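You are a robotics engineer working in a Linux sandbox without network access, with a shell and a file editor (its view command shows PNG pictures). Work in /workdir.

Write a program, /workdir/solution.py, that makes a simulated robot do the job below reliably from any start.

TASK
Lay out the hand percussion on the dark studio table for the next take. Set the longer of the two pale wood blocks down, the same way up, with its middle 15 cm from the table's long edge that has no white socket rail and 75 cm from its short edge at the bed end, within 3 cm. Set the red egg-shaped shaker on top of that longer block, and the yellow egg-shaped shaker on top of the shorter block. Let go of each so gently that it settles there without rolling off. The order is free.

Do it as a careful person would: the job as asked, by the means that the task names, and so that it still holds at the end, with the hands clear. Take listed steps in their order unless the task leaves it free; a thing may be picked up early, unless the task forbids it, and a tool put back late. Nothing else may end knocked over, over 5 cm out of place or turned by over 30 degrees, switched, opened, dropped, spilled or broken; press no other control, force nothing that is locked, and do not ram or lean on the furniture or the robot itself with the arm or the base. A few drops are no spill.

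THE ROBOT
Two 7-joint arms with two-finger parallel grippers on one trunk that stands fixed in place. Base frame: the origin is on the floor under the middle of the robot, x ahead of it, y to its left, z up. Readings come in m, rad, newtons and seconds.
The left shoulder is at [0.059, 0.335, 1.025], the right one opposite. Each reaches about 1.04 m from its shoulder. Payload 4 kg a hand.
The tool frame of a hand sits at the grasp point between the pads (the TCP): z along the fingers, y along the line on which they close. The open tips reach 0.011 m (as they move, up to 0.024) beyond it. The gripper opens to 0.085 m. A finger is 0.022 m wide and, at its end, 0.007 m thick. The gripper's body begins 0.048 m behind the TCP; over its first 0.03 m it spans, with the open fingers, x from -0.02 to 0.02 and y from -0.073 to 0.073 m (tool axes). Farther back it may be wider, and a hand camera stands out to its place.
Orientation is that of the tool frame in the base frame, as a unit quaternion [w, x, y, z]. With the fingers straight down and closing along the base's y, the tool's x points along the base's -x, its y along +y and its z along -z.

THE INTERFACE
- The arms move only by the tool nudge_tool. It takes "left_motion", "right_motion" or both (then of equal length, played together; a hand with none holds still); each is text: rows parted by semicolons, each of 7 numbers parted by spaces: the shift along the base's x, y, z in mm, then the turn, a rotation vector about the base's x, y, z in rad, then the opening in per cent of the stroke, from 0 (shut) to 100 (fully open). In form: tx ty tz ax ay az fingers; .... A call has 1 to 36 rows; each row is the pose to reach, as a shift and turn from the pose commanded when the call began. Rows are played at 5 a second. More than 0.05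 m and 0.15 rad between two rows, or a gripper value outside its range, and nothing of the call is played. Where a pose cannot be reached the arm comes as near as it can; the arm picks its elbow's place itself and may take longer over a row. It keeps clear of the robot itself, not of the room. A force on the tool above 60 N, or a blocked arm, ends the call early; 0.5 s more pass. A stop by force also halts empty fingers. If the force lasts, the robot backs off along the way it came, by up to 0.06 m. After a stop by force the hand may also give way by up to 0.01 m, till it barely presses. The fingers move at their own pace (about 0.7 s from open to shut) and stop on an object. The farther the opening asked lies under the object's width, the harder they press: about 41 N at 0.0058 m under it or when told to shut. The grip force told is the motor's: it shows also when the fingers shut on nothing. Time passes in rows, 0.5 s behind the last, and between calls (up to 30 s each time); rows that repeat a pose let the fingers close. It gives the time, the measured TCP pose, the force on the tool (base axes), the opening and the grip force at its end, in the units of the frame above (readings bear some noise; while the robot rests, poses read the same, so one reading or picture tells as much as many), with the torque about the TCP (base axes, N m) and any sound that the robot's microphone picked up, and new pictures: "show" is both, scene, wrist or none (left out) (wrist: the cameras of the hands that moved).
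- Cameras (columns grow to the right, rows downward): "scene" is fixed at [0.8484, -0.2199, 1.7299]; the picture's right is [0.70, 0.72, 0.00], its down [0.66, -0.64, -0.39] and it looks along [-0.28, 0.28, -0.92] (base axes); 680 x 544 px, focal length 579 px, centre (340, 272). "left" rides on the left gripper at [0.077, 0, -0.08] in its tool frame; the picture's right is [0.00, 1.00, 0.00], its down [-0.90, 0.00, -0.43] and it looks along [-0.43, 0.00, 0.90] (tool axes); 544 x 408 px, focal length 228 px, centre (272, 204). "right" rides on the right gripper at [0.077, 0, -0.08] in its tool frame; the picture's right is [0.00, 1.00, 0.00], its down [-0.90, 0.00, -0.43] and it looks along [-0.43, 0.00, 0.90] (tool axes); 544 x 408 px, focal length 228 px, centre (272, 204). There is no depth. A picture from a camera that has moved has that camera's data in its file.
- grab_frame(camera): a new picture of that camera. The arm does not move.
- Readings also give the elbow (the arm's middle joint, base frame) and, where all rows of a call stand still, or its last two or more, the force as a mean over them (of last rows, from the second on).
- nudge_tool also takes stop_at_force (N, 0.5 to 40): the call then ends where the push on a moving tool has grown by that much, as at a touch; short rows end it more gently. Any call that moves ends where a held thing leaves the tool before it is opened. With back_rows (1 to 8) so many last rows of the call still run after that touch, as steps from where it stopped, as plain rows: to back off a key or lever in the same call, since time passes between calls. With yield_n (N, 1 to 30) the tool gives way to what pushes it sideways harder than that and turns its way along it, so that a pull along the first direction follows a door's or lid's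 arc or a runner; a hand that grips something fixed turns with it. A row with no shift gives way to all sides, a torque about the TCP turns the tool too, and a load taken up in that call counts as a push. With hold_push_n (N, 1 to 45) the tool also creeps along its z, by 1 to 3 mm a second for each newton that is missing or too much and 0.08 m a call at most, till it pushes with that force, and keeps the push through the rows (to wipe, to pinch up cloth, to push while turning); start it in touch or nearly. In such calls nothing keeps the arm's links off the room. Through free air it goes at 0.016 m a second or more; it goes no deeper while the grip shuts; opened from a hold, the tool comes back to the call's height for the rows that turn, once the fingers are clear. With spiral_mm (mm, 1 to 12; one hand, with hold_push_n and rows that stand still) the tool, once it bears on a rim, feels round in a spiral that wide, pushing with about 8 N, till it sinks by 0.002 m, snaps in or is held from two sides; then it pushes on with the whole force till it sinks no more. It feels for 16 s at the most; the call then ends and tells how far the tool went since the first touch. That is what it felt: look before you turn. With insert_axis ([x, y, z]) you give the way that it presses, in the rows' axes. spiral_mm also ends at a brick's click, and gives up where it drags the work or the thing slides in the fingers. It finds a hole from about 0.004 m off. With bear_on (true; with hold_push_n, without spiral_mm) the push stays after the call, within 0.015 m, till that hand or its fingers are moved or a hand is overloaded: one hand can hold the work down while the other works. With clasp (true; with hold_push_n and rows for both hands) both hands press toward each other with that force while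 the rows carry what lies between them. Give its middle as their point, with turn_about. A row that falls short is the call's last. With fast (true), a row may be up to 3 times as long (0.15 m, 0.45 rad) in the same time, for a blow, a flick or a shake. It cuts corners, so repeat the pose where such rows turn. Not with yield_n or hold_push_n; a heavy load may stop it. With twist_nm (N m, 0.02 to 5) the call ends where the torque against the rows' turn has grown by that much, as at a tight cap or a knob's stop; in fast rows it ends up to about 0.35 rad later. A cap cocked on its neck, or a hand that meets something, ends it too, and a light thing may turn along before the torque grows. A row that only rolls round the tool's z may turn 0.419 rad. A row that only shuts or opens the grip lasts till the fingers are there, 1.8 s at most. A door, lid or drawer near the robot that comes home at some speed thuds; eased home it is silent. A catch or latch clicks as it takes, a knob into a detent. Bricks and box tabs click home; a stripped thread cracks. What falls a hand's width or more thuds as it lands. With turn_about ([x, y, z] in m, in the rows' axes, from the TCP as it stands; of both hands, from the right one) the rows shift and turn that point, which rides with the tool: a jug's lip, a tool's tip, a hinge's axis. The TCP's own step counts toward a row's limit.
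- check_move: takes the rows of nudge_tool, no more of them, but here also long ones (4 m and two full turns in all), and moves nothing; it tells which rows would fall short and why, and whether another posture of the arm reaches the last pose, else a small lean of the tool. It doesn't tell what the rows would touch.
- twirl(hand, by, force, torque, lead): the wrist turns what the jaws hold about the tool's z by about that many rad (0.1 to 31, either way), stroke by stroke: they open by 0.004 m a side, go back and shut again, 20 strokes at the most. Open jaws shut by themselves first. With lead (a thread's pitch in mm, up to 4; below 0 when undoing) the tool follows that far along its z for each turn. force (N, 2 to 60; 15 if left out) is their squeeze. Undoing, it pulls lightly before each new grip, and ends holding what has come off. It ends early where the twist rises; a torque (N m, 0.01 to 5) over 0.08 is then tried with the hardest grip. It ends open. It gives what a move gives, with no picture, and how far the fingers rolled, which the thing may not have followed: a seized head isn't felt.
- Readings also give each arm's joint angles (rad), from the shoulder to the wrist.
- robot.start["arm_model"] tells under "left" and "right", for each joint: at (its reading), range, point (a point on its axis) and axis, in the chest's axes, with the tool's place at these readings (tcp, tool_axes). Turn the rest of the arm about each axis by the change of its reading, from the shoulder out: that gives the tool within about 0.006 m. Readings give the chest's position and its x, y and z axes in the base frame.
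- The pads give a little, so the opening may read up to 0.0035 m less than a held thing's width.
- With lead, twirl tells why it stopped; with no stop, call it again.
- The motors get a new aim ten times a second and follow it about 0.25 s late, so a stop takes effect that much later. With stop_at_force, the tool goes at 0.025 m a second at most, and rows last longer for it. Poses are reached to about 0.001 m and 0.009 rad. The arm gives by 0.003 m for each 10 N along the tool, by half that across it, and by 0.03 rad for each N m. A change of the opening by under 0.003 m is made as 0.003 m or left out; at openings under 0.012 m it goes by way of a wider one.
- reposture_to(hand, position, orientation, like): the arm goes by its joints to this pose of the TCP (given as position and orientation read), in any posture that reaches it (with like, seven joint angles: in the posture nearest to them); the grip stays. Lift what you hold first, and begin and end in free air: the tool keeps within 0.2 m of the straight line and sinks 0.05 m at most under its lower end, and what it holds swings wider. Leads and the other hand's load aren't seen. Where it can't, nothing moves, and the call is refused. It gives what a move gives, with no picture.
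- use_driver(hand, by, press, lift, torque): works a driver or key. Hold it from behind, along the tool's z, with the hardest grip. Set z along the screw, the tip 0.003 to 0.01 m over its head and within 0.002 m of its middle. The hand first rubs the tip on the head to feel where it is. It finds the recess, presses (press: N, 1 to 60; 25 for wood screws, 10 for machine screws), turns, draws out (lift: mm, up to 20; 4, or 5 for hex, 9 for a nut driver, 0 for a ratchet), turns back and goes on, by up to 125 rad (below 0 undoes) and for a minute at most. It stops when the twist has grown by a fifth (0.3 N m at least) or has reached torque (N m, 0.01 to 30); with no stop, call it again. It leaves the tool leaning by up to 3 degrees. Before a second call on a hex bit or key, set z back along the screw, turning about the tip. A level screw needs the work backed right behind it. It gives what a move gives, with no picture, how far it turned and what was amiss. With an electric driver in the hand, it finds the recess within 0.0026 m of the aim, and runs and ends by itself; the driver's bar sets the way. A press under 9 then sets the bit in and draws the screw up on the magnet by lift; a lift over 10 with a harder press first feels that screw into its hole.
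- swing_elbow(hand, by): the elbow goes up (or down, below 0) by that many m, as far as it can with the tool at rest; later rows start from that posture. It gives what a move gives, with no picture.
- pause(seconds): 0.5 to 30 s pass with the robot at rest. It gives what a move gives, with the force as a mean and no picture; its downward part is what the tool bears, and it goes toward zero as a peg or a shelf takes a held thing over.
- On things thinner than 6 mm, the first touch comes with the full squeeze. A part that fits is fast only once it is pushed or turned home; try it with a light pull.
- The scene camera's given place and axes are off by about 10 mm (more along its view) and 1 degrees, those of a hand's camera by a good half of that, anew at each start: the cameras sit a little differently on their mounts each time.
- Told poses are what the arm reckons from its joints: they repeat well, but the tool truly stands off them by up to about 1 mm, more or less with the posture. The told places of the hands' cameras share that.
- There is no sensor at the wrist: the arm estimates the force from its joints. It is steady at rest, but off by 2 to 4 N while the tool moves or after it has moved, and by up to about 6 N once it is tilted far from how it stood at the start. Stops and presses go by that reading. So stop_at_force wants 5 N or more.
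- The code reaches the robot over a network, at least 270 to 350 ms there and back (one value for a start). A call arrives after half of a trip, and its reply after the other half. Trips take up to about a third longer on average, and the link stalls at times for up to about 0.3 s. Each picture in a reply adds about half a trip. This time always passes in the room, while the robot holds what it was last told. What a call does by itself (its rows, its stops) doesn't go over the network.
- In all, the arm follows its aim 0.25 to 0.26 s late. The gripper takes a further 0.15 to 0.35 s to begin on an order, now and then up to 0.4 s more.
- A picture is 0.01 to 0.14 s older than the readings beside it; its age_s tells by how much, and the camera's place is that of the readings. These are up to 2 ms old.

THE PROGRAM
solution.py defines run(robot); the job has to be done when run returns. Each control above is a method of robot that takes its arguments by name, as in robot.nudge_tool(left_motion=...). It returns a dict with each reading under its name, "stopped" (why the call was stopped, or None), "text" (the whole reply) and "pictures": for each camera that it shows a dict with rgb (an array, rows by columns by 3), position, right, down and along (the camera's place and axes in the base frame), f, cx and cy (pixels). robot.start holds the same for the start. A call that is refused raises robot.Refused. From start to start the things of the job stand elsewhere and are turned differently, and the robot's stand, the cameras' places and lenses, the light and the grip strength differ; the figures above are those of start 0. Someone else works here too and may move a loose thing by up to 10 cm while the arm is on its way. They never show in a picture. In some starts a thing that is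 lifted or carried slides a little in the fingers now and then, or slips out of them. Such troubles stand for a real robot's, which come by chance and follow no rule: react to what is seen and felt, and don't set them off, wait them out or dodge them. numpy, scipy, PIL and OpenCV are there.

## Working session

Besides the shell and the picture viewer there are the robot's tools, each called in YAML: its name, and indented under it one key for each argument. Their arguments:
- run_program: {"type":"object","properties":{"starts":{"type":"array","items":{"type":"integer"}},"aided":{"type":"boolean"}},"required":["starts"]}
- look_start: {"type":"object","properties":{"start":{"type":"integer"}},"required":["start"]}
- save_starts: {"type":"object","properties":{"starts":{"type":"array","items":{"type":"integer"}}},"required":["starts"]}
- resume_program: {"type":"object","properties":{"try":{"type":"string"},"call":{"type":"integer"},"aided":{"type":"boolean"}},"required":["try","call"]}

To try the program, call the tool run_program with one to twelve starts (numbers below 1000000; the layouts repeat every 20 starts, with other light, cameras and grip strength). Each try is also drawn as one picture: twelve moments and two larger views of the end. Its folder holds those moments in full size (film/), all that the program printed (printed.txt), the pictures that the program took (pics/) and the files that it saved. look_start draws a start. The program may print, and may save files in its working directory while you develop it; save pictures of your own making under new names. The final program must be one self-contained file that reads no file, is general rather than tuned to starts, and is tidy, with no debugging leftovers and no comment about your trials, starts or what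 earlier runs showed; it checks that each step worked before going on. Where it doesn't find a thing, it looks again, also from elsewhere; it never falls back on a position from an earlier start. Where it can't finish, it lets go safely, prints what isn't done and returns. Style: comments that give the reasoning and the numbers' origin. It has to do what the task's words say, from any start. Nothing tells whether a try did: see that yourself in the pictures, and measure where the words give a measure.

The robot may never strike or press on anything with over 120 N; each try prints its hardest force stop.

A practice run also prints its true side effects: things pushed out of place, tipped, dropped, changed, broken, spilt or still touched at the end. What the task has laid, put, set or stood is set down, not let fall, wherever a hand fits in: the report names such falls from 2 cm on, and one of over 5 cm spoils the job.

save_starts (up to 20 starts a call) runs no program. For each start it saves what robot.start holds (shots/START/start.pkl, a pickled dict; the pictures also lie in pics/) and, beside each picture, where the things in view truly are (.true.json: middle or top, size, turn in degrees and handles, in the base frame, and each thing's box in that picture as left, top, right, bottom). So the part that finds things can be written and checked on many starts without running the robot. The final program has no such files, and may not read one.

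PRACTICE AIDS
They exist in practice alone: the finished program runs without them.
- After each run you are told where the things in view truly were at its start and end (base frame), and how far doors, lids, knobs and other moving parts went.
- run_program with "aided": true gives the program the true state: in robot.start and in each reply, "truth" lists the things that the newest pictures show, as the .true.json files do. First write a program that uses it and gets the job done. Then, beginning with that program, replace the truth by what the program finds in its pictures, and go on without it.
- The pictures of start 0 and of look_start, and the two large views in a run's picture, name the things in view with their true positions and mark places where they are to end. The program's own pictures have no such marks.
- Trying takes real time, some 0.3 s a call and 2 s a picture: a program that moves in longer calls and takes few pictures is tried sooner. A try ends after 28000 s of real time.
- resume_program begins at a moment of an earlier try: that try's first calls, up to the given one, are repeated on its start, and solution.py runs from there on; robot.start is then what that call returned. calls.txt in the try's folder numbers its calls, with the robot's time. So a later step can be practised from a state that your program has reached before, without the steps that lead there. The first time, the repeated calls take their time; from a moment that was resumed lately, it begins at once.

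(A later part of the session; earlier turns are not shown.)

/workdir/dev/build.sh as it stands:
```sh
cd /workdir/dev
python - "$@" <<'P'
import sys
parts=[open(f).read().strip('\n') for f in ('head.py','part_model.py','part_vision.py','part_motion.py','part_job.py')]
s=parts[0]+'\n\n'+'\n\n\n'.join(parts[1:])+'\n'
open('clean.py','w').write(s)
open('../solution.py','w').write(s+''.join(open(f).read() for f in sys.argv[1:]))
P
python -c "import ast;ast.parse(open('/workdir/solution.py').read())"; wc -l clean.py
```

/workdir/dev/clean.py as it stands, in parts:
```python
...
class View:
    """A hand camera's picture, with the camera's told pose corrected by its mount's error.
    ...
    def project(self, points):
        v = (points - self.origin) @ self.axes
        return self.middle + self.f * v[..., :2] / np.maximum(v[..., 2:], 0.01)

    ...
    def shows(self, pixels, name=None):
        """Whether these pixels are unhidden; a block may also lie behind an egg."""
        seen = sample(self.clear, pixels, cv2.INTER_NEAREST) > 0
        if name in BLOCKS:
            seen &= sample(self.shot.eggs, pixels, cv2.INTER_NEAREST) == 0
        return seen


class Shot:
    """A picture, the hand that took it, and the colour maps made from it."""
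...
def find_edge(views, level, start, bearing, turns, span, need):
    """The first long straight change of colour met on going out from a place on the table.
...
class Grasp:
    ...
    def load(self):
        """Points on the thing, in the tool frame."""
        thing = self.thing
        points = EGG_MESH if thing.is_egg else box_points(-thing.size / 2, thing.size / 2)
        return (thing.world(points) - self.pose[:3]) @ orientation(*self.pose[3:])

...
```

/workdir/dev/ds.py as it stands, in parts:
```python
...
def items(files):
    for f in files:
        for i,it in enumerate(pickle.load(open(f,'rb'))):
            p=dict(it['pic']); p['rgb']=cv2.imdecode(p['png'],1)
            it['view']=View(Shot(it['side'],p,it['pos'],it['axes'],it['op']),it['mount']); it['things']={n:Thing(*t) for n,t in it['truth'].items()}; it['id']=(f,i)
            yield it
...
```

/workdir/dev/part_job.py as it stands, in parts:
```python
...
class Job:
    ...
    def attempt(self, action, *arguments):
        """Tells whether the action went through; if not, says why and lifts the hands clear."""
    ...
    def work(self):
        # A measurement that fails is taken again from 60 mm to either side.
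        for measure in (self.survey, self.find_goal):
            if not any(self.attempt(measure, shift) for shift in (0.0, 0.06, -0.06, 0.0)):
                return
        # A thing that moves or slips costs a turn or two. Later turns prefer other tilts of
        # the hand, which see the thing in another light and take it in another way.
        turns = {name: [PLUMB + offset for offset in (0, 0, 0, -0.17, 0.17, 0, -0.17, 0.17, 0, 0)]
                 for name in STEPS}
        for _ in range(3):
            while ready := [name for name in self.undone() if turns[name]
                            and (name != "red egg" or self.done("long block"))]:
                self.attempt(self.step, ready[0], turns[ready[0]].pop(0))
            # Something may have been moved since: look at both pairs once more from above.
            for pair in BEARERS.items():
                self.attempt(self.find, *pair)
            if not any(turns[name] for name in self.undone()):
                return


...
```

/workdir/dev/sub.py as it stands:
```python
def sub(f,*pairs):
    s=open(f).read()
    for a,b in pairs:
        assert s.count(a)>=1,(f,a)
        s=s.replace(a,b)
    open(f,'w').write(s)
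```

run_program:
  starts: [432,433,434,435,436,437,438,439,440,441,442,443]

```text
start 432: the program ran to its end; ended at 209 s after 84 calls; force stops 0; side effects: none; picture: runs/052_start432/film.png
truly, at the start (base frame, m): wood block middle [0.711, -0.239, 0.746], turned 20.0 degrees; studio table front top [0.68, 0.06, 0.725], turned 0.0 degrees; egg shaker middle [0.681, -0.068, 0.752], turned 152.0 degrees; egg shaker middle [0.647, 0.405, 0.752], turned -164.0 degrees; wood block middle [0.753, 0.48, 0.746], turned 109.0 degrees; egg shaker middle [0.62, 0.18, 0.752], turned 0.0 degrees
truly, at the end (base frame, m): wood block middle [0.701, 0.067, 0.746], turned 20.0 degrees; studio table front top [0.68, 0.06, 0.725], turned 0.0 degrees; egg shaker middle [0.701, 0.067, 0.795], turned 155.0 degrees; egg shaker middle [0.753, 0.48, 0.795], turned -163.0 degrees; wood block middle [0.753, 0.48, 0.746], turned 109.0 degrees; egg shaker middle [0.62, 0.18, 0.752], turned 0.0 degrees; rechargeable battery middle [0.847, -0.379, 0.735], turned -90.0 degrees; rechargeable battery middle [0.875, -0.379, 0.735], turned -90.0 degrees; red patch cable plug middle [0.879, 0.286, 0.729], turned -91.0 degrees; cassette middle [0.865, 0.44, 0.731], turned -86.0 degrees; parts tray middle [0.875, -0.41, 0.734], turned -90.0 degrees; nine volt battery middle [0.875, -0.445, 0.737], turned 0.0 degrees; purple instrument cable plug middle [0.891, -0.285, 0.731], turned -91.0 degrees; red patch cable plug middle [0.879, 0.234, 0.729], turned 90.0 degrees; alkaline battery middle [0.903, -0.379, 0.735], turned -90.0 degrees; purple instrument cable plug middle [0.891, -0.215, 0.731], turned 91.0 degrees
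truly, parts that move: drum machine step eight button slides from 0 (shut) to 3 (open) mm: -0 at the start, -0 to -0 on the way, -0 at the end; drum machine step seven button slides from 0 (shut) to 3 (open) mm: -0 at the start, -0 to -0 on the way, -0 at the end; drum machine step six button slides from 0 (shut) to 3 (open) mm: -0 at the start, -0 to -0 on the way, -0 at the end; drum machine fill button slides from 0 (shut) to 3 (open) mm: -0 at the start, -0 to -0 on the way, -0 at the end; drum machine step five button slides from 0 (shut) to 3 (open) mm: -0 at the start, -0 to -0 on the way, -0 at the end; drum machine step four button slides from 0 (shut) to 3 (open) mm: -0 at the start, -0 to -0 on the way, -0 at the end; drum machine step three button slides from 0 (shut) to 3 (open) mm: -0 at the start, -0 to -0 on the way, -0 at the end; drum machine step two button slides from 0 (shut) to 3 (open) mm: -0 at the start, -0 to -0 on the way, -0 at the end
done: the yellow egg is on the short block
done: the long block is at its place
done: the red egg is on the long block

start 433: the program ran to its end; ended at 166 s after 68 calls; force stops 0; side effects: none; picture: runs/052_start433/film.png
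truly, at the start (base frame, m): wood block middle [0.733, -0.065, 0.746], turned 20.0 degrees; studio table front top [0.78, 0.06, 0.725], turned 0.0 degrees; egg shaker middle [0.865, -0.148, 0.752], turned 146.0 degrees; egg shaker middle [0.669, 0.083, 0.752], turned -15.0 degrees; wood block middle [0.807, 0.456, 0.746], turned -108.0 degrees; egg shaker middle [0.72, 0.18, 0.752], turned 0.0 degrees
truly, at the end (base frame, m): wood block middle [0.799, 0.068, 0.746], turned 20.0 degrees; studio table front top [0.78, 0.06, 0.725], turned 0.0 degrees; egg shaker middle [0.799, 0.069, 0.795], turned 146.0 degrees; egg shaker middle [0.806, 0.456, 0.795], turned -23.0 degrees; wood block middle [0.807, 0.456, 0.746], turned -107.0 degrees; egg shaker middle [0.72, 0.18, 0.752], turned 0.0 degrees; rechargeable battery middle [0.947, -0.379, 0.735], turned -90.0 degrees; rechargeable battery middle [0.975, -0.379, 0.735], turned -90.0 degrees; cassette middle [0.965, 0.44, 0.731], turned -86.0 degrees; red patch cable plug middle [0.979, 0.286, 0.729], turned -91.0 degrees; parts tray middle [0.975, -0.41, 0.734], turned -90.0 degrees; nine volt battery middle [0.975, -0.445, 0.737], turned 0.0 degrees
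truly, parts that move: drum machine step three button slides from 0 (shut) to 3 (open) mm: -0 at the start, -0 to -0 on the way, -0 at the end; drum machine step four button slides from 0 (shut) to 3 (open) mm: -0 at the start, -0 to -0 on the way, -0 at the end; drum machine step two button slides from 0 (shut) to 3 (open) mm: -0 at the start, -0 to -0 on the way, -0 at the end; drum machine step five button slides from 0 (shut) to 3 (open) mm: -0 at the start, -0 to -0 on the way, -0 at the end; drum machine step one button slides from 0 (shut) to 3 (open) mm: -0 at the start, -0 to -0 on the way, -0 at the end; practice pad power button slides from 0 (shut) to 3 (open) mm: -0 at the start, -0 to -0 on the way, -0 at the end; drum machine step six button slides from 0 (shut) to 3 (open) mm: -0 at the start, -0 to -0 on the way, -0 at the end; drum machine step seven button slides from 0 (shut) to 3 (open) mm: -0 at the start, -0 to -0 on the way, -0 at the end
done: the yellow egg is on the short block
done: the long block is at its place
done: the red egg is on the long block

start 434: the program ran to its end; ended at 212 s after 88 calls; force stops 0; side effects: none; picture: runs/052_start434/film.png
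truly, at the start (base frame, m): wood block middle [0.685, -0.372, 0.746], turned 20.0 degrees; studio table front top [0.68, 0.01, 0.725], turned 0.0 degrees; egg shaker middle [0.571, -0.199, 0.752], turned -41.0 degrees; egg shaker middle [0.698, 0.373, 0.752], turned 93.0 degrees; wood block middle [0.66, 0.235, 0.746], turned 32.0 degrees; egg shaker middle [0.62, 0.13, 0.752], turned 0.0 degrees
truly, at the end (base frame, m): wood block middle [0.699, 0.02, 0.746], turned 20.0 degrees; studio table front top [0.68, 0.01, 0.725], turned 0.0 degrees; egg shaker middle [0.699, 0.02, 0.795], turned -52.0 degrees; egg shaker middle [0.661, 0.236, 0.795], turned 93.0 degrees; wood block middle [0.66, 0.235, 0.746], turned 32.0 degrees; egg shaker middle [0.62, 0.13, 0.752], turned 0.0 degrees; rechargeable battery middle [0.847, -0.429, 0.735], turned -90.0 degrees; cassette middle [0.865, 0.39, 0.731], turned -86.0 degrees; purple instrument cable plug middle [0.891, -0.335, 0.731], turned -91.0 degrees; rechargeable battery middle [0.875, -0.429, 0.735], turned -90.0 degrees; red patch cable plug middle [0.879, 0.236, 0.729], turned -91.0 degrees; purple instrument cable plug middle [0.891, -0.265, 0.731], turned 91.0 degrees; parts tray middle [0.875, -0.46, 0.734], turned -90.0 degrees; alkaline battery middle [0.903, -0.429, 0.735], turned -90.0 degrees; nine volt battery middle [0.875, -0.495, 0.737], turned 0.0 degrees; green patch cable plug middle [0.879, -0.187, 0.729], turned -91.0 degrees
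truly, parts that move: drum machine step eight button slides from 0 (shut) to 3 (open) mm: -0 at the start, -0 to -0 on the way, -0 at the end; drum machine step seven button slides from 0 (shut) to 3 (open) mm: -0 at the start, -0 to -0 on the way, -0 at the end; practice pad power button slides from 0 (shut) to 3 (open) mm: -0 at the start, -0 to -0 on the way, -0 at the end; drum machine step one button slides from 0 (shut) to 3 (open) mm: -0 at the start, -0 to -0 on the way, -0 at the end; drum machine step two button slides from 0 (shut) to 3 (open) mm: -0 at the start, -0 to -0 on the way, -0 at the end; drum machine step three button slides from 0 (shut) to 3 (open) mm: -0 at the start, -0 to -0 on the way, -0 at the end; drum machine step four button slides from 0 (shut) to 3 (open) mm: -0 at the start, -0 to -0 on the way, -0 at the end; drum machine step five button slides from 0 (shut) to 3 (open) mm: -0 at the start, -0 to -0 on the way, -0 at the end
the table's near edge is not to be seen
the table's near edge is not to be seen
done: the yellow egg is on the short block
done: the long block is at its place
done: the red egg is on the long block

start 435: the program ran to its end; ended at 208 s after 86 calls; force stops 0; side effects: none; picture: runs/052_start435/film.png
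truly, at the start (base frame, m): wood block middle [0.778, -0.235, 0.746], turned 20.0 degrees; studio table front top [0.78, 0.01, 0.725], turned 0.0 degrees; egg shaker middle [0.898, -0.133, 0.752], turned 164.0 degrees; egg shaker middle [0.785, 0.198, 0.752], turned -103.0 degrees; wood block middle [0.688, 0.454, 0.746], turned -117.0 degrees; egg shaker middle [0.72, 0.13, 0.752], turned 0.0 degrees
truly, at the end (base frame, m): wood block middle [0.802, 0.018, 0.746], turned 20.0 degrees; studio table front top [0.78, 0.01, 0.725], turned 0.0 degrees; egg shaker middle [0.802, 0.018, 0.795], turned -154.0 degrees; egg shaker middle [0.687, 0.454, 0.795], turned -104.0 degrees; wood block middle [0.688, 0.454, 0.746], turned -117.0 degrees; egg shaker middle [0.72, 0.13, 0.752], turned 0.0 degrees; rechargeable battery middle [0.947, -0.429, 0.735], turned -90.0 degrees; cassette middle [0.965, 0.39, 0.731], turned -86.0 degrees; rechargeable battery middle [0.975, -0.429, 0.735], turned -90.0 degrees; purple instrument cable plug middle [0.991, -0.335, 0.731], turned -91.0 degrees
truly, parts that move: drum machine step eight button slides from 0 (shut) to 3 (open) mm: -0 at the start, -0 to -0 on the way, -0 at the end; drum machine step seven button slides from 0 (shut) to 3 (open) mm: -0 at the start, -0 to -0 on the way, -0 at the end; practice pad power button slides from 0 (shut) to 3 (open) mm: -0 at the start, -0 to -0 on the way, -0 at the end; drum machine step one button slides from 0 (shut) to 3 (open) mm: -0 at the start, -0 to -0 on the way, -0 at the end; drum machine step two button slides from 0 (shut) to 3 (open) mm: -0 at the start, -0 to -0 on the way, -0 at the end; drum machine step three button slides from 0 (shut) to 3 (open) mm: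 -0 at the start, -0 to -0 on the way, -0 at the end; drum machine step four button slides from 0 (shut) to 3 (open) mm: -0 at the start, -0 to -0 on the way, -0 at the end; drum machine step five button slides from 0 (shut) to 3 (open) mm: -0 at the start, -0 to -0 on the way, -0 at the end
done: the yellow egg is on the short block
done: the long block is at its place
done: the red egg is on the long block

start 436: the program ran to its end; ended at 230 s after 92 calls; force stops 0; side effects: none; picture: runs/052_start436/film.png
truly, at the start (base frame, m): wood block middle [0.637, -0.301, 0.746], turned 20.0 degrees; studio table front top [0.68, 0.01, 0.725], turned 0.0 degrees; egg shaker middle [0.657, -0.187, 0.752], turned -55.0 degrees; egg shaker middle [0.772, 0.408, 0.752], turned -146.0 degrees; wood block middle [0.646, 0.418, 0.746], turned 53.0 degrees; egg shaker middle [0.62, 0.13, 0.752], turned 0.0 degrees; rechargeable battery middle [0.847, -0.429, 0.735], turned -90.0 degrees; purple instrument cable plug middle [0.891, -0.265, 0.731], turned 91.0 degrees; green patch cable plug middle [0.879, -0.187, 0.729], turned -91.0 degrees; purple instrument cable plug middle [0.891, -0.335, 0.731], turned -91.0 degrees; green patch cable plug middle [0.879, -0.143, 0.729], turned -92.0 degrees; rechargeable battery middle [0.875, -0.429, 0.735], turned -90.0 degrees; parts tray middle [0.875, -0.46, 0.734], turned -90.0 degrees; alkaline battery middle [0.903, -0.429, 0.735], turned -90.0 degrees; blue patch cable plug middle [0.879, -0.07, 0.729], turned -97.0 degrees; nine volt battery middle [0.875, -0.495, 0.737], turned 0.0 degrees
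truly, at the end (base frame, m): wood block middle [0.7, 0.016, 0.746], turned 20.0 degrees; studio table front top [0.68, 0.01, 0.725], turned 0.0 degrees; egg shaker middle [0.701, 0.016, 0.795], turned -55.0 degrees; egg shaker middle [0.646, 0.419, 0.795], turned -148.0 degrees; wood block middle [0.646, 0.418, 0.746], turned 53.0 degrees; egg shaker middle [0.62, 0.13, 0.752], turned 0.0 degrees; rechargeable battery middle [0.847, -0.429, 0.735], turned -90.0 degrees; cassette middle [0.865, 0.39, 0.731], turned -86.0 degrees; purple instrument cable plug middle [0.891, -0.335, 0.731], turned -91.0 degrees; rechargeable battery middle [0.875, -0.429, 0.735], turned -90.0 degrees; purple instrument cable plug middle [0.891, -0.265, 0.731], turned 91.0 degrees; drum machine step eight button middle [0.873, 0.512, 0.768], slid to -0.0 (shut 0.0, open 0.003); red patch cable plug middle [0.879, 0.236, 0.729], turned -91.0 degrees; parts tray middle [0.875, -0.46, 0.734], turned -90.0 degrees; alkaline battery middle [0.903, -0.429, 0.735], turned -90.0 degrees; drum machine step seven button middle [0.873, 0.54, 0.768], slid to -0.0 (shut 0.0, open 0.003)
truly, parts that move: drum machine step eight button slides from 0 (shut) to 3 (open) mm: -0 at the start, -0 to -0 on the way, -0 at the end; drum machine step seven button slides from 0 (shut) to 3 (open) mm: -0 at the start, -0 to -0 on the way, -0 at the end; drum machine step six button slides from 0 (shut) to 3 (open) mm: -0 at the start, -0 to -0 on the way, -0 at the end; drum machine fill button slides from 0 (shut) to 3 (open) mm: -0 at the start, -0 to -0 on the way, -0 at the end; drum machine step five button slides from 0 (shut) to 3 (open) mm: -0 at the start, -0 to -0 on the way, -0 at the end; drum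 machine clear button slides from 0 (shut) to 3 (open) mm: -0 at the start, -0 to -0 on the way, -0 at the end; drum machine step four button slides from 0 (shut) to 3 (open) mm: -0 at the start, -0 to -0 on the way, -0 at the end; drum machine play button slides from 0 (shut) to 3 (open) mm: -0 at the start, -0 to -0 on the way, -0 at the end
the long block is not where it was
done: the yellow egg is on the short block
done: the long block is at its place
done: the red egg is on the long block

start 437: the program ran to its end; ended at 213 s after 84 calls; force stops 0; side effects: none; picture: runs/052_start437/film.png
truly, at the start (base frame, m): wood block middle [0.685, -0.492, 0.746], turned 20.0 degrees; studio table front top [0.73, 0.01, 0.725], turned 0.0 degrees; egg shaker middle [0.713, -0.11, 0.752], turned 12.0 degrees; egg shaker middle [0.62, 0.042, 0.752], turned -90.0 degrees; wood block middle [0.76, 0.205, 0.746], turned -82.0 degrees; egg shaker middle [0.67, 0.13, 0.752], turned 0.0 degrees; rechargeable battery middle [0.897, -0.429, 0.735], turned -90.0 degrees; rechargeable battery middle [0.925, -0.429, 0.735], turned -90.0 degrees; nine volt battery middle [0.925, -0.495, 0.737], turned 0.0 degrees; parts tray middle [0.925, -0.46, 0.734], turned -90.0 degrees; alkaline battery middle [0.953, -0.429, 0.735], turned -90.0 degrees; purple instrument cable plug middle [0.941, -0.335, 0.731], turned -91.0 degrees
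truly, at the end (base frame, m): wood block middle [0.751, 0.017, 0.746], turned 20.0 degrees; studio table front top [0.73, 0.01, 0.725], turned 0.0 degrees; egg shaker middle [0.751, 0.018, 0.795], turned 21.0 degrees; egg shaker middle [0.759, 0.205, 0.795], turned -92.0 degrees; wood block middle [0.76, 0.205, 0.746], turned -82.0 degrees; egg shaker middle [0.67, 0.13, 0.752], turned 0.0 degrees; rechargeable battery middle [0.897, -0.429, 0.735], turned -90.0 degrees; cassette middle [0.915, 0.39, 0.731], turned -86.0 degrees; rechargeable battery middle [0.925, -0.429, 0.735], turned -90.0 degrees; purple instrument cable plug middle [0.941, -0.335, 0.731], turned -91.0 degrees; red patch cable plug middle [0.929, 0.236, 0.729], turned -91.0 degrees; purple instrument cable plug middle [0.941, -0.265, 0.731], turned 91.0 degrees; parts tray middle [0.925, -0.46, 0.734], turned -90.0 degrees; nine volt battery middle [0.925, -0.495, 0.737], turned 0.0 degrees; alkaline battery middle [0.953, -0.429, 0.735], turned -90.0 degrees; green patch cable plug middle [0.929, -0.187, 0.729], turned -91.0 degrees
truly, parts that move: drum machine step eight button slides from 0 (shut) to 3 (open) mm: -0 at the start, -0 to -0 on the way, -0 at the end; drum machine step seven button slides from 0 (shut) to 3 (open) mm: -0 at the start, -0 to -0 on the way, -0 at the end; practice pad power button slides from 0 (shut) to 3 (open) mm: -0 at the start, -0 to -0 on the way, -0 at the end; drum machine step one button slides from 0 (shut) to 3 (open) mm: -0 at the start, -0 to -0 on the way, -0 at the end; drum machine step two button slides from 0 (shut) to 3 (open) mm: -0 at the start, -0 to -0 on the way, -0 at the end; drum machine step three button slides from 0 (shut) to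 3 (open) mm: -0 at the start, -0 to -0 on the way, -0 at the end; drum machine step four button slides from 0 (shut) to 3 (open) mm: -0 at the start, -0 to -0 on the way, -0 at the end; drum machine step five button slides from 0 (shut) to 3 (open) mm: -0 at the start, -0 to -0 on the way, -0 at the end
done: the yellow egg is on the short block
done: the long block is at its place
done: the red egg is on the long block

start 438: the program ran to its end; ended at 224 s after 85 calls; force stops 0; side effects: none; picture: runs/052_start438/film.png
truly, at the start (base frame, m): wood block middle [0.769, -0.469, 0.746], turned 20.0 degrees; studio table front top [0.78, -0.04, 0.725], turned 0.0 degrees; egg shaker middle [0.77, -0.293, 0.752], turned 119.0 degrees; egg shaker middle [0.816, 0.173, 0.752], turned 7.0 degrees; wood block middle [0.79, 0.25, 0.746], turned 0.0 degrees; egg shaker middle [0.72, 0.08, 0.752], turned 0.0 degrees
truly, at the end (base frame, m): wood block middle [0.801, -0.028, 0.746], turned 20.0 degrees; studio table front top [0.78, -0.04, 0.725], turned 0.0 degrees; egg shaker middle [0.8, -0.027, 0.795], turned 144.0 degrees; egg shaker middle [0.791, 0.249, 0.795], turned 7.0 degrees; wood block middle [0.79, 0.25, 0.746], turned 0.0 degrees; egg shaker middle [0.72, 0.08, 0.752], turned 0.0 degrees; cassette middle [0.965, 0.34, 0.731], turned -86.0 degrees; drum machine step eight button middle [0.973, 0.462, 0.768], slid to -0.0 (shut 0.0, open 0.003); rechargeable battery middle [0.947, -0.479, 0.735], turned -90.0 degrees; drum machine step seven button middle [0.973, 0.49, 0.768], slid to -0.0 (shut 0.0, open 0.003); purple instrument cable plug middle [0.991, -0.315, 0.731], turned 91.0 degrees
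truly, parts that move: drum machine step eight button slides from 0 (shut) to 3 (open) mm: -0 at the start, -0 to -0 on the way, -0 at the end; drum machine step seven button slides from 0 (shut) to 3 (open) mm: -0 at the start, -0 to -0 on the way, -0 at the end; drum machine step six button slides from 0 (shut) to 3 (open) mm: -0 at the start, -0 to -0 on the way, -0 at the end; drum machine step five button slides from 0 (shut) to 3 (open) mm: -0 at the start, -0 to -0 on the way, -0 at the end; drum machine fill button slides from 0 (shut) to 3 (open) mm: -0 at the start, -0 to -0 on the way, -0 at the end; practice pad power button slides from 0 (shut) to 3 (open) mm: -0 at the start, -0 to -0 on the way, -0 at the end; drum machine step one button slides from 0 (shut) to 3 (open) mm: -0 at the start, -0 to -0 on the way, -0 at the end; drum machine step two button slides from 0 (shut) to 3 (open) mm: -0 at the start, -0 to -0 on the way, -0 at the end
done: the yellow egg is on the short block
done: the long block is at its place
done: the red egg is on the long block

start 439: the program ran to its end; ended at 203 s after 84 calls; force stops 0; side effects: none; picture: runs/052_start439/film.png
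truly, at the start (base frame, m): wood block middle [0.756, -0.341, 0.746], turned 20.0 degrees; studio table front top [0.73, 0.01, 0.725], turned 0.0 degrees; egg shaker middle [0.72, -0.241, 0.752], turned -107.0 degrees; egg shaker middle [0.86, 0.152, 0.752], turned -103.0 degrees; wood block middle [0.689, 0.314, 0.746], turned 135.0 degrees; egg shaker middle [0.67, 0.13, 0.752], turned 0.0 degrees
truly, at the end (base frame, m): wood block middle [0.751, 0.021, 0.746], turned 20.0 degrees; studio table front top [0.73, 0.01, 0.725], turned 0.0 degrees; egg shaker middle [0.753, 0.022, 0.795], turned -98.0 degrees; egg shaker middle [0.69, 0.314, 0.795], turned -113.0 degrees; wood block middle [0.689, 0.314, 0.746], turned 135.0 degrees; egg shaker middle [0.67, 0.13, 0.752], turned 0.0 degrees; rechargeable battery middle [0.897, -0.429, 0.735], turned -90.0 degrees; cassette middle [0.915, 0.39, 0.731], turned -86.0 degrees; rechargeable battery middle [0.925, -0.429, 0.735], turned -90.0 degrees; purple instrument cable plug middle [0.941, -0.335, 0.731], turned -91.0 degrees; drum machine step eight button middle [0.923, 0.512, 0.768], slid to -0.0 (shut 0.0, open 0.003); purple instrument cable plug middle [0.941, -0.265, 0.731], turned 91.0 degrees; red patch cable plug middle [0.929, 0.236, 0.729], turned -91.0 degrees; parts tray middle [0.925, -0.46, 0.734], turned -90.0 degrees; drum machine step seven button middle [0.923, 0.54, 0.768], slid to -0.0 (shut 0.0, open 0.003); green patch cable plug middle [0.929, -0.187, 0.729], turned -91.0 degrees
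truly, parts that move: drum machine step eight button slides from 0 (shut) to 3 (open) mm: -0 at the start, -0 to -0 on the way, -0 at the end; drum machine step seven button slides from 0 (shut) to 3 (open) mm: -0 at the start, -0 to -0 on the way, -0 at the end; practice pad power button slides from 0 (shut) to 3 (open) mm: -0 at the start, -0 to -0 on the way, -0 at the end; drum machine step one button slides from 0 (shut) to 3 (open) mm: -0 at the start, -0 to -0 on the way, -0 at the end; drum machine step two button slides from 0 (shut) to 3 (open) mm: -0 at the start, -0 to -0 on the way, -0 at the end; drum machine step three button slides from 0 (shut) to 3 (open) mm: -0 at the start, -0 to -0 on the way, -0 at the end; drum machine step four button slides from 0 (shut) to 3 (open) mm: -0 at the start, -0 to -0 on the way, -0 at the end; drum machine step five button slides from 0 (shut) to 3 (open) mm: -0 at the start, -0 to -0 on the way, -0 at the end
done: the yellow egg is on the short block
done: the long block is at its place
done: the red egg is on the long block

start 440: the program ran to its end; ended at 201 s after 85 calls; force stops 0; side effects: none; picture: runs/052_start440/film.png
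truly, at the start (base frame, m): wood block middle [0.697, -0.288, 0.746], turned 20.0 degrees; studio table front top [0.73, 0.01, 0.725], turned 0.0 degrees; egg shaker middle [0.692, -0.166, 0.752], turned -46.0 degrees; egg shaker middle [0.853, 0.191, 0.752], turned 40.0 degrees; wood block middle [0.73, 0.411, 0.746], turned 25.0 degrees; egg shaker middle [0.67, 0.13, 0.752], turned 0.0 degrees; rechargeable battery middle [0.897, -0.429, 0.735], turned -90.0 degrees
truly, at the end (base frame, m): wood block middle [0.748, 0.018, 0.746], turned 20.0 degrees; studio table front top [0.73, 0.01, 0.725], turned 0.0 degrees; egg shaker middle [0.748, 0.019, 0.795], turned -45.0 degrees; egg shaker middle [0.731, 0.411, 0.795], turned 40.0 degrees; wood block middle [0.73, 0.411, 0.746], turned 25.0 degrees; egg shaker middle [0.67, 0.13, 0.752], turned 0.0 degrees; rechargeable battery middle [0.897, -0.429, 0.735], turned -90.0 degrees; cassette middle [0.915, 0.39, 0.731], turned -86.0 degrees; rechargeable battery middle [0.925, -0.429, 0.735], turned -90.0 degrees; purple instrument cable plug middle [0.941, -0.335, 0.731], turned -91.0 degrees; drum machine step eight button middle [0.923, 0.512, 0.768], slid to -0.0 (shut 0.0, open 0.003); red patch cable plug middle [0.929, 0.236, 0.729], turned -91.0 degrees; purple instrument cable plug middle [0.941, -0.265, 0.731], turned 91.0 degrees; parts tray middle [0.925, -0.46, 0.734], turned -90.0 degrees; drum machine step seven button middle [0.923, 0.54, 0.768], slid to -0.0 (shut 0.0, open 0.003); nine volt battery middle [0.925, -0.495, 0.737], turned 0.0 degrees
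truly, parts that move: drum machine step eight button slides from 0 (shut) to 3 (open) mm: -0 at the start, -0 to -0 on the way, -0 at the end; drum machine step seven button slides from 0 (shut) to 3 (open) mm: -0 at the start, -0 to -0 on the way, -0 at the end; drum machine step six button slides from 0 (shut) to 3 (open) mm: -0 at the start, -0 to -0 on the way, -0 at the end; drum machine fill button slides from 0 (shut) to 3 (open) mm: -0 at the start, -0 to -0 on the way, -0 at the end; drum machine step five button slides from 0 (shut) to 3 (open) mm: -0 at the start, -0 to -0 on the way, -0 at the end; practice pad power button slides from 0 (shut) to 3 (open) mm: -0 at the start, -0 to -0 on the way, -0 at the end; drum machine step one button slides from 0 (shut) to 3 (open) mm: -0 at the start, -0 to -0 on the way, -0 at the end; drum machine step two button slides from 0 (shut) to 3 (open) mm: -0 at the start, -0 to -0 on the way, -0 at the end
done: the yellow egg is on the short block
done: the long block is at its place
done: the red egg is on the long block

start 441: the program ran to its end; ended at 203 s after 84 calls; force stops 0; side effects: none; picture: runs/052_start441/film.png
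truly, at the start (base frame, m): wood block middle [0.748, -0.313, 0.746], turned 20.0 degrees; studio table front top [0.73, 0.06, 0.725], turned 0.0 degrees; egg shaker middle [0.831, -0.146, 0.752], turned 135.0 degrees; egg shaker middle [0.836, 0.33, 0.752], turned 179.0 degrees; wood block middle [0.699, 0.371, 0.746], turned 124.0 degrees; egg shaker middle [0.67, 0.18, 0.752], turned 0.0 degrees; red patch cable plug middle [0.929, 0.234, 0.729], turned 90.0 degrees; red patch cable plug middle [0.929, 0.286, 0.729], turned -91.0 degrees; yellow patch cable plug middle [0.929, 0.177, 0.729], turned 91.0 degrees
truly, at the end (base frame, m): wood block middle [0.75, 0.071, 0.746], turned 20.0 degrees; studio table front top [0.73, 0.06, 0.725], turned 0.0 degrees; egg shaker middle [0.749, 0.071, 0.795], turned 163.0 degrees; egg shaker middle [0.701, 0.371, 0.795], turned 169.0 degrees; wood block middle [0.699, 0.371, 0.746], turned 124.0 degrees; egg shaker middle [0.67, 0.18, 0.752], turned 0.0 degrees; rechargeable battery middle [0.897, -0.379, 0.735], turned -90.0 degrees; rechargeable battery middle [0.925, -0.379, 0.735], turned -90.0 degrees; red patch cable plug middle [0.929, 0.286, 0.729], turned -91.0 degrees; cassette middle [0.915, 0.44, 0.731], turned -86.0 degrees; parts tray middle [0.925, -0.41, 0.734], turned -90.0 degrees; nine volt battery middle [0.925, -0.445, 0.737], turned 0.0 degrees; purple instrument cable plug middle [0.941, -0.285, 0.731], turned -91.0 degrees; red patch cable plug middle [0.929, 0.234, 0.729], turned 90.0 degrees; alkaline battery middle [0.953, -0.379, 0.735], turned -90.0 degrees; purple instrument cable plug middle [0.941, -0.215, 0.731], turned 91.0 degrees
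truly, parts that move: drum machine step eight button slides from 0 (shut) to 3 (open) mm: -0 at the start, -0 to -0 on the way, -0 at the end; drum machine step seven button slides from 0 (shut) to 3 (open) mm: -0 at the start, -0 to -0 on the way, -0 at the end; drum machine step three button slides from 0 (shut) to 3 (open) mm: -0 at the start, -0 to -0 on the way, -0 at the end; drum machine step four button slides from 0 (shut) to 3 (open) mm: -0 at the start, -0 to -0 on the way, -0 at the end; drum machine step two button slides from 0 (shut) to 3 (open) mm: -0 at the start, -0 to -0 on the way, -0 at the end; drum machine step five button slides from 0 (shut) to 3 (open) mm: -0 at the start, -0 to -0 on the way, -0 at the end; drum machine step one button slides from 0 (shut) to 3 (open) mm: -0 at the start, -0 to -0 on the way, -0 at the end; practice pad power button slides from 0 (shut) to 3 (open) mm: -0 at the start, -0 to -0 on the way, -0 at the end
done: the yellow egg is on the short block
done: the long block is at its place
done: the red egg is on the long block

start 442: the program ran to its end; ended at 202 s after 84 calls; force stops 0; side effects: none; picture: runs/052_start442/film.png
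truly, at the start (base frame, m): wood block middle [0.737, -0.196, 0.746], turned 20.0 degrees; studio table front top [0.73, 0.06, 0.725], turned 0.0 degrees; egg shaker middle [0.805, -0.093, 0.752], turned 138.0 degrees; egg shaker middle [0.806, 0.243, 0.752], turned -58.0 degrees; wood block middle [0.653, 0.376, 0.746], turned -96.0 degrees; egg shaker middle [0.67, 0.18, 0.752], turned 0.0 degrees
truly, at the end (base frame, m): wood block middle [0.75, 0.067, 0.746], turned 20.0 degrees; studio table front top [0.73, 0.06, 0.725], turned 0.0 degrees; egg shaker middle [0.751, 0.069, 0.795], turned 158.0 degrees; egg shaker middle [0.653, 0.376, 0.795], turned -79.0 degrees; wood block middle [0.653, 0.376, 0.746], turned -96.0 degrees; egg shaker middle [0.67, 0.18, 0.752], turned 0.0 degrees; rechargeable battery middle [0.897, -0.379, 0.735], turned -90.0 degrees; rechargeable battery middle [0.925, -0.379, 0.735], turned -90.0 degrees; red patch cable plug middle [0.929, 0.286, 0.729], turned -91.0 degrees; cassette middle [0.915, 0.44, 0.731], turned -86.0 degrees; parts tray middle [0.925, -0.41, 0.734], turned -90.0 degrees; nine volt battery middle [0.925, -0.445, 0.737], turned 0.0 degrees; purple instrument cable plug middle [0.941, -0.285, 0.731], turned -91.0 degrees; red patch cable plug middle [0.929, 0.234, 0.729], turned 90.0 degrees; alkaline battery middle [0.953, -0.379, 0.735], turned -90.0 degrees; purple instrument cable plug middle [0.941, -0.215, 0.731], turned 91.0 degrees
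truly, parts that move: drum machine step three button slides from 0 (shut) to 3 (open) mm: -0 at the start, -0 to -0 on the way, -0 at the end; drum machine step four button slides from 0 (shut) to 3 (open) mm: -0 at the start, -0 to -0 on the way, -0 at the end; drum machine step two button slides from 0 (shut) to 3 (open) mm: -0 at the start, -0 to -0 on the way, -0 at the end; drum machine step five button slides from 0 (shut) to 3 (open) mm: -0 at the start, -0 to -0 on the way, -0 at the end; drum machine step one button slides from 0 (shut) to 3 (open) mm: -0 at the start, -0 to -0 on the way, -0 at the end; practice pad power button slides from 0 (shut) to 3 (open) mm: -0 at the start, -0 to -0 on the way, -0 at the end; drum machine step six button slides from 0 (shut) to 3 (open) mm: -0 at the start, -0 to -0 on the way, -0 at the end; drum machine step seven button slides from 0 (shut) to 3 (open) mm: -0 at the start, -0 to -0 on the way, -0 at the end
done: the yellow egg is on the short block
done: the long block is at its place
done: the red egg is on the long block

start 443: the program ran to its end; ended at 248 s after 98 calls; force stops 0; side effects: none; picture: runs/052_start443/film.png
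truly, at the start (base frame, m): wood block middle [0.762, -0.239, 0.746], turned 20.0 degrees; studio table front top [0.78, 0.01, 0.725], turned 0.0 degrees; egg shaker middle [0.705, -0.129, 0.752], turned 160.0 degrees; egg shaker middle [0.888, 0.145, 0.752], turned -84.0 degrees; wood block middle [0.862, 0.385, 0.746], turned -110.0 degrees; egg shaker middle [0.72, 0.13, 0.752], turned 0.0 degrees
truly, at the end (base frame, m): wood block middle [0.803, 0.02, 0.746], turned 19.0 degrees; studio table front top [0.78, 0.01, 0.725], turned 0.0 degrees; egg shaker middle [0.803, 0.021, 0.795], turned 166.0 degrees; egg shaker middle [0.862, 0.386, 0.795], turned -80.0 degrees; wood block middle [0.862, 0.385, 0.746], turned -110.0 degrees; egg shaker middle [0.72, 0.13, 0.752], turned 0.0 degrees; rechargeable battery middle [0.947, -0.429, 0.735], turned -90.0 degrees; cassette middle [0.965, 0.39, 0.731], turned -86.0 degrees; rechargeable battery middle [0.975, -0.429, 0.735], turned -90.0 degrees; purple instrument cable plug middle [0.991, -0.335, 0.731], turned -91.0 degrees
truly, parts that move: drum machine step eight button slides from 0 (shut) to 3 (open) mm: -0 at the start, -0 to -0 on the way, -0 at the end; drum machine step seven button slides from 0 (shut) to 3 (open) mm: -0 at the start, -0 to -0 on the way, -0 at the end; drum machine step six button slides from 0 (shut) to 3 (open) mm: -0 at the start, -0 to -0 on the way, -0 at the end; drum machine fill button slides from 0 (shut) to 3 (open) mm: -0 at the start, -0 to -0 on the way, -0 at the end; drum machine step five button slides from 0 (shut) to 3 (open) mm: -0 at the start, -0 to -0 on the way, -0 at the end; practice pad power button slides from 0 (shut) to 3 (open) mm: -0 at the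 start, -0 to -0 on the way, -0 at the end; drum machine step one button slides from 0 (shut) to 3 (open) mm: -0 at the start, -0 to -0 on the way, -0 at the end; drum machine step two button slides from 0 (shut) to 3 (open) mm: -0 at the start, -0 to -0 on the way, -0 at the end
the long block is not in the fingers
done: the yellow egg is on the short block
done: the long block is at its place
done: the red egg is on the long block
```

```bash
cd /workdir/runs/052_start434; ls pics | head -24; head -8 calls.txt | cut -c1-160; python - <<'E'
import glob, cv2, numpy as np
fs = sorted(f for f in glob.glob('pics/*.png') if 'scene' not in f)
fs = [f for f in fs if not f.startswith('pics/000')][:6]
print(fs)
ims = [cv2.imread(f) for f in fs]
cv2.imwrite('/tmp/e434.png', np.vstack([np.hstack(ims[i:i+2]) for i in (0,2,4)]))
E
```

```text
000_left.json
000_left.png
000_right.json
000_right.png
000_scene.json
000_scene.png
001_left.json
001_left.png
001_right.json
001_right.png
003_left.json
003_left.png
003_right.json
003_right.png
004_left.json
004_left.png
004_right.json
004_right.png
006_left.json
006_left.png
006_right.json
006_right.png
008_left.json
008_left.png
1 6.1 s nudge_tool
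2 8.7 s nudge_tool
3 11.7 s nudge_tool
4 18.9 s nudge_tool
5 23.0 s nudge_tool
6 27.0 s nudge_tool
7 29.9 s nudge_tool
8 34.1 s nudge_tool
['pics/001_left.png', 'pics/001_right.png', 'pics/003_left.png', 'pics/003_right.png', 'pics/004_left.png', 'pics/004_right.png']
```

View /tmp/e434.png

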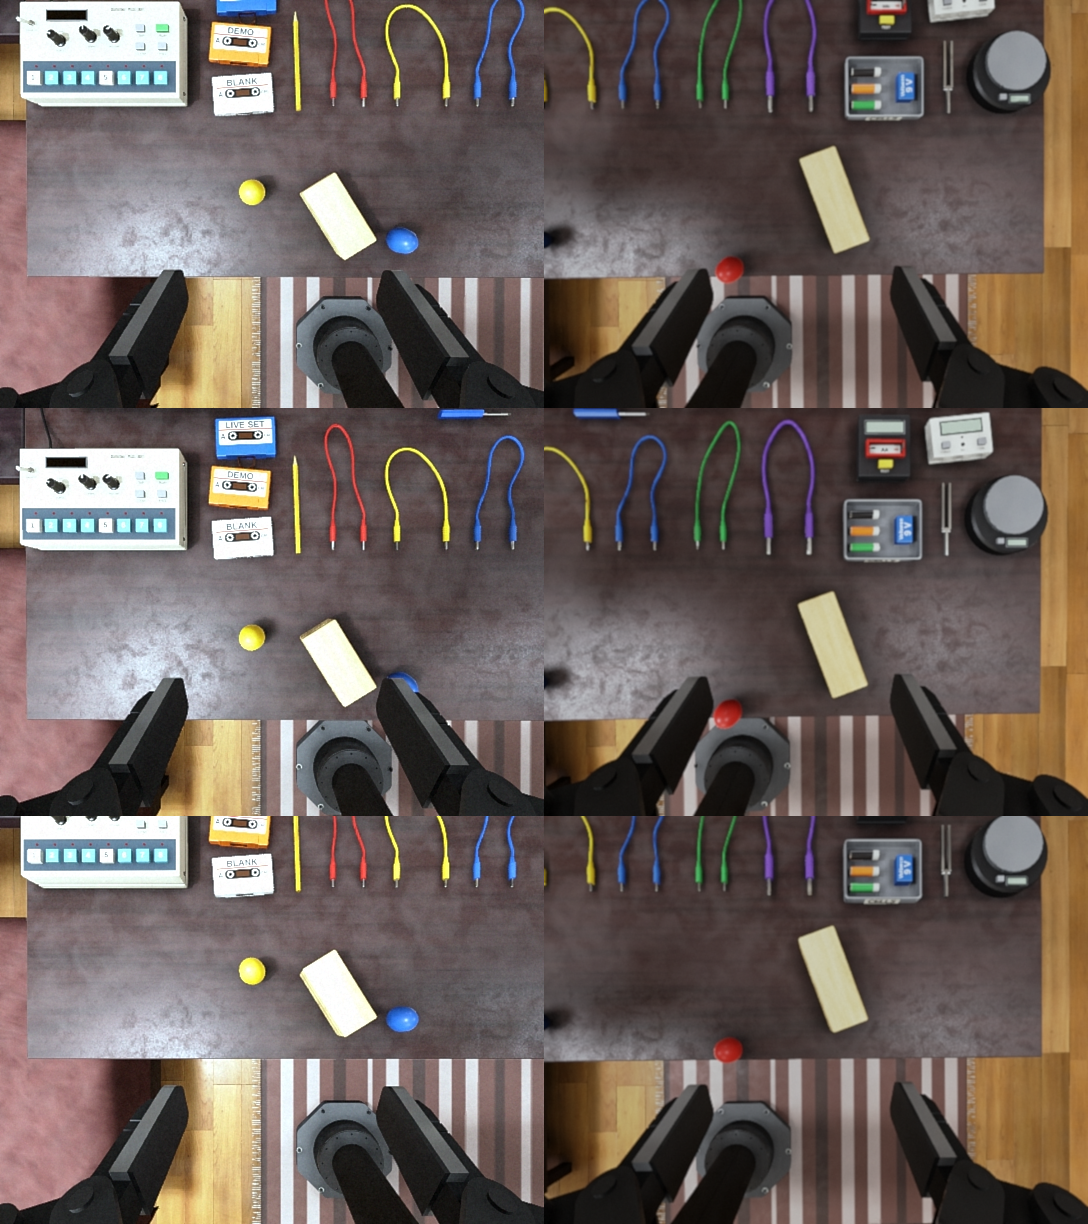

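```bash
cd /workdir/dev; cat ../runs/052_start434/pics/001_left.json; echo; python - <<'E'
import json, glob, math, numpy as np, cv2
from PIL import Image
import clean as S
C = np.column_stack([[0,1,0],[-0.9,0,-0.43],[-0.43,0,0.9]]).astype(float); C /= np.linalg.norm(C,axis=0)
def view(run, n, side):
    p = json.load(open(f'{run}/pics/{n}_{side}.json')); p = {k: (np.array(v) if isinstance(v, list) else v) for k, v in p.items()}
    p['rgb'] = np.array(Image.open(f'{run}/pics/{n}_{side}.png').convert('RGB'))
    A = np.column_stack([p[k] for k in ('right','down','along')]) @ C.T
    return S.View(S.Shot(side, p, p['position'] - A @ S.CAMERA, A, 0.085))
def best(views, start):
    for need in np.arange(1.0, 0.2, -0.05):
        e = S.find_edge(views, 0.74, start, math.pi, np.radians(np.arange(-15,16,3)), (-0.4,0.4), need)
        if e is not None: return round(need,2), round(e.point[0],3)
run = '../runs/052_start434'
for n in ('001','003','004'):
    vs = [view(run, n, s) for s in S.SIDES]
    r = best(vs, np.array([0.68, 0.1]))
    x = r[1] if r else 0.55
    pts = np.array([[x-0.004, y, 0.74] for y in np.arange(-0.3, 0.5, 0.005)])
    print(n, r, 'unhidden samples', int(np.any([v.shows(v.project(pts)) for v in vs], 0).sum()), 'of', len(pts))
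E
```

```text
{"position": [0.6756, 0.3361, 1.1348], "right": [0.0009, -1.0, -0.001], "down": [-1.0, -0.0009, 0.0097], "along": [-0.0097, 0.001, -1.0], "f": 227.9, "cx": 272.0, "cy": 204.0, "age_s": 0.095}
001 (np.float64(0.75), np.float64(0.544)) unhidden samples 66 of 160
003 (np.float64(0.7), np.float64(0.546)) unhidden samples 63 of 160
004 (np.float64(0.95), np.float64(0.544)) unhidden samples 114 of 160
```

```bash
cd /workdir/dev; python - <<'E'
from sub import sub
sub('part_job.py',
('''        # A measurement that fails is taken again from 60 mm to either side.
        for measure in (self.survey, self.find_goal):
            if not any(self.attempt(measure, shift) for shift in (0.0, 0.06, -0.06, 0.0)):
''','''        # A measurement that fails is taken again from a few centimetres to either side, where
        # the fingers and the glare cover other parts of the table.
        shifts = 0.0, -0.06, 0.06, -0.04, 0.04, -0.08
        for measure in (self.survey, self.find_goal):
            if not any(self.attempt(measure, shift) for shift in shifts):
'''))
E
bash build.sh; cmp clean.py ../solution.py && echo same; awk 'length>100' clean.py; diff v052.py clean.py; cp clean.py v053.py
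```

```text
1322 clean.py
same
1294c1294,1296
<         # A measurement that fails is taken again from 60 mm to either side.
---
>         # A measurement that fails is taken again from a few centimetres to either side, where
>         # the fingers and the glare cover other parts of the table.
>         shifts = 0.0, -0.06, 0.06, -0.04, 0.04, -0.08
1296c1298
<             if not any(self.attempt(measure, shift) for shift in (0.0, 0.06, -0.06, 0.0)):
---
>             if not any(self.attempt(measure, shift) for shift in shifts):
```

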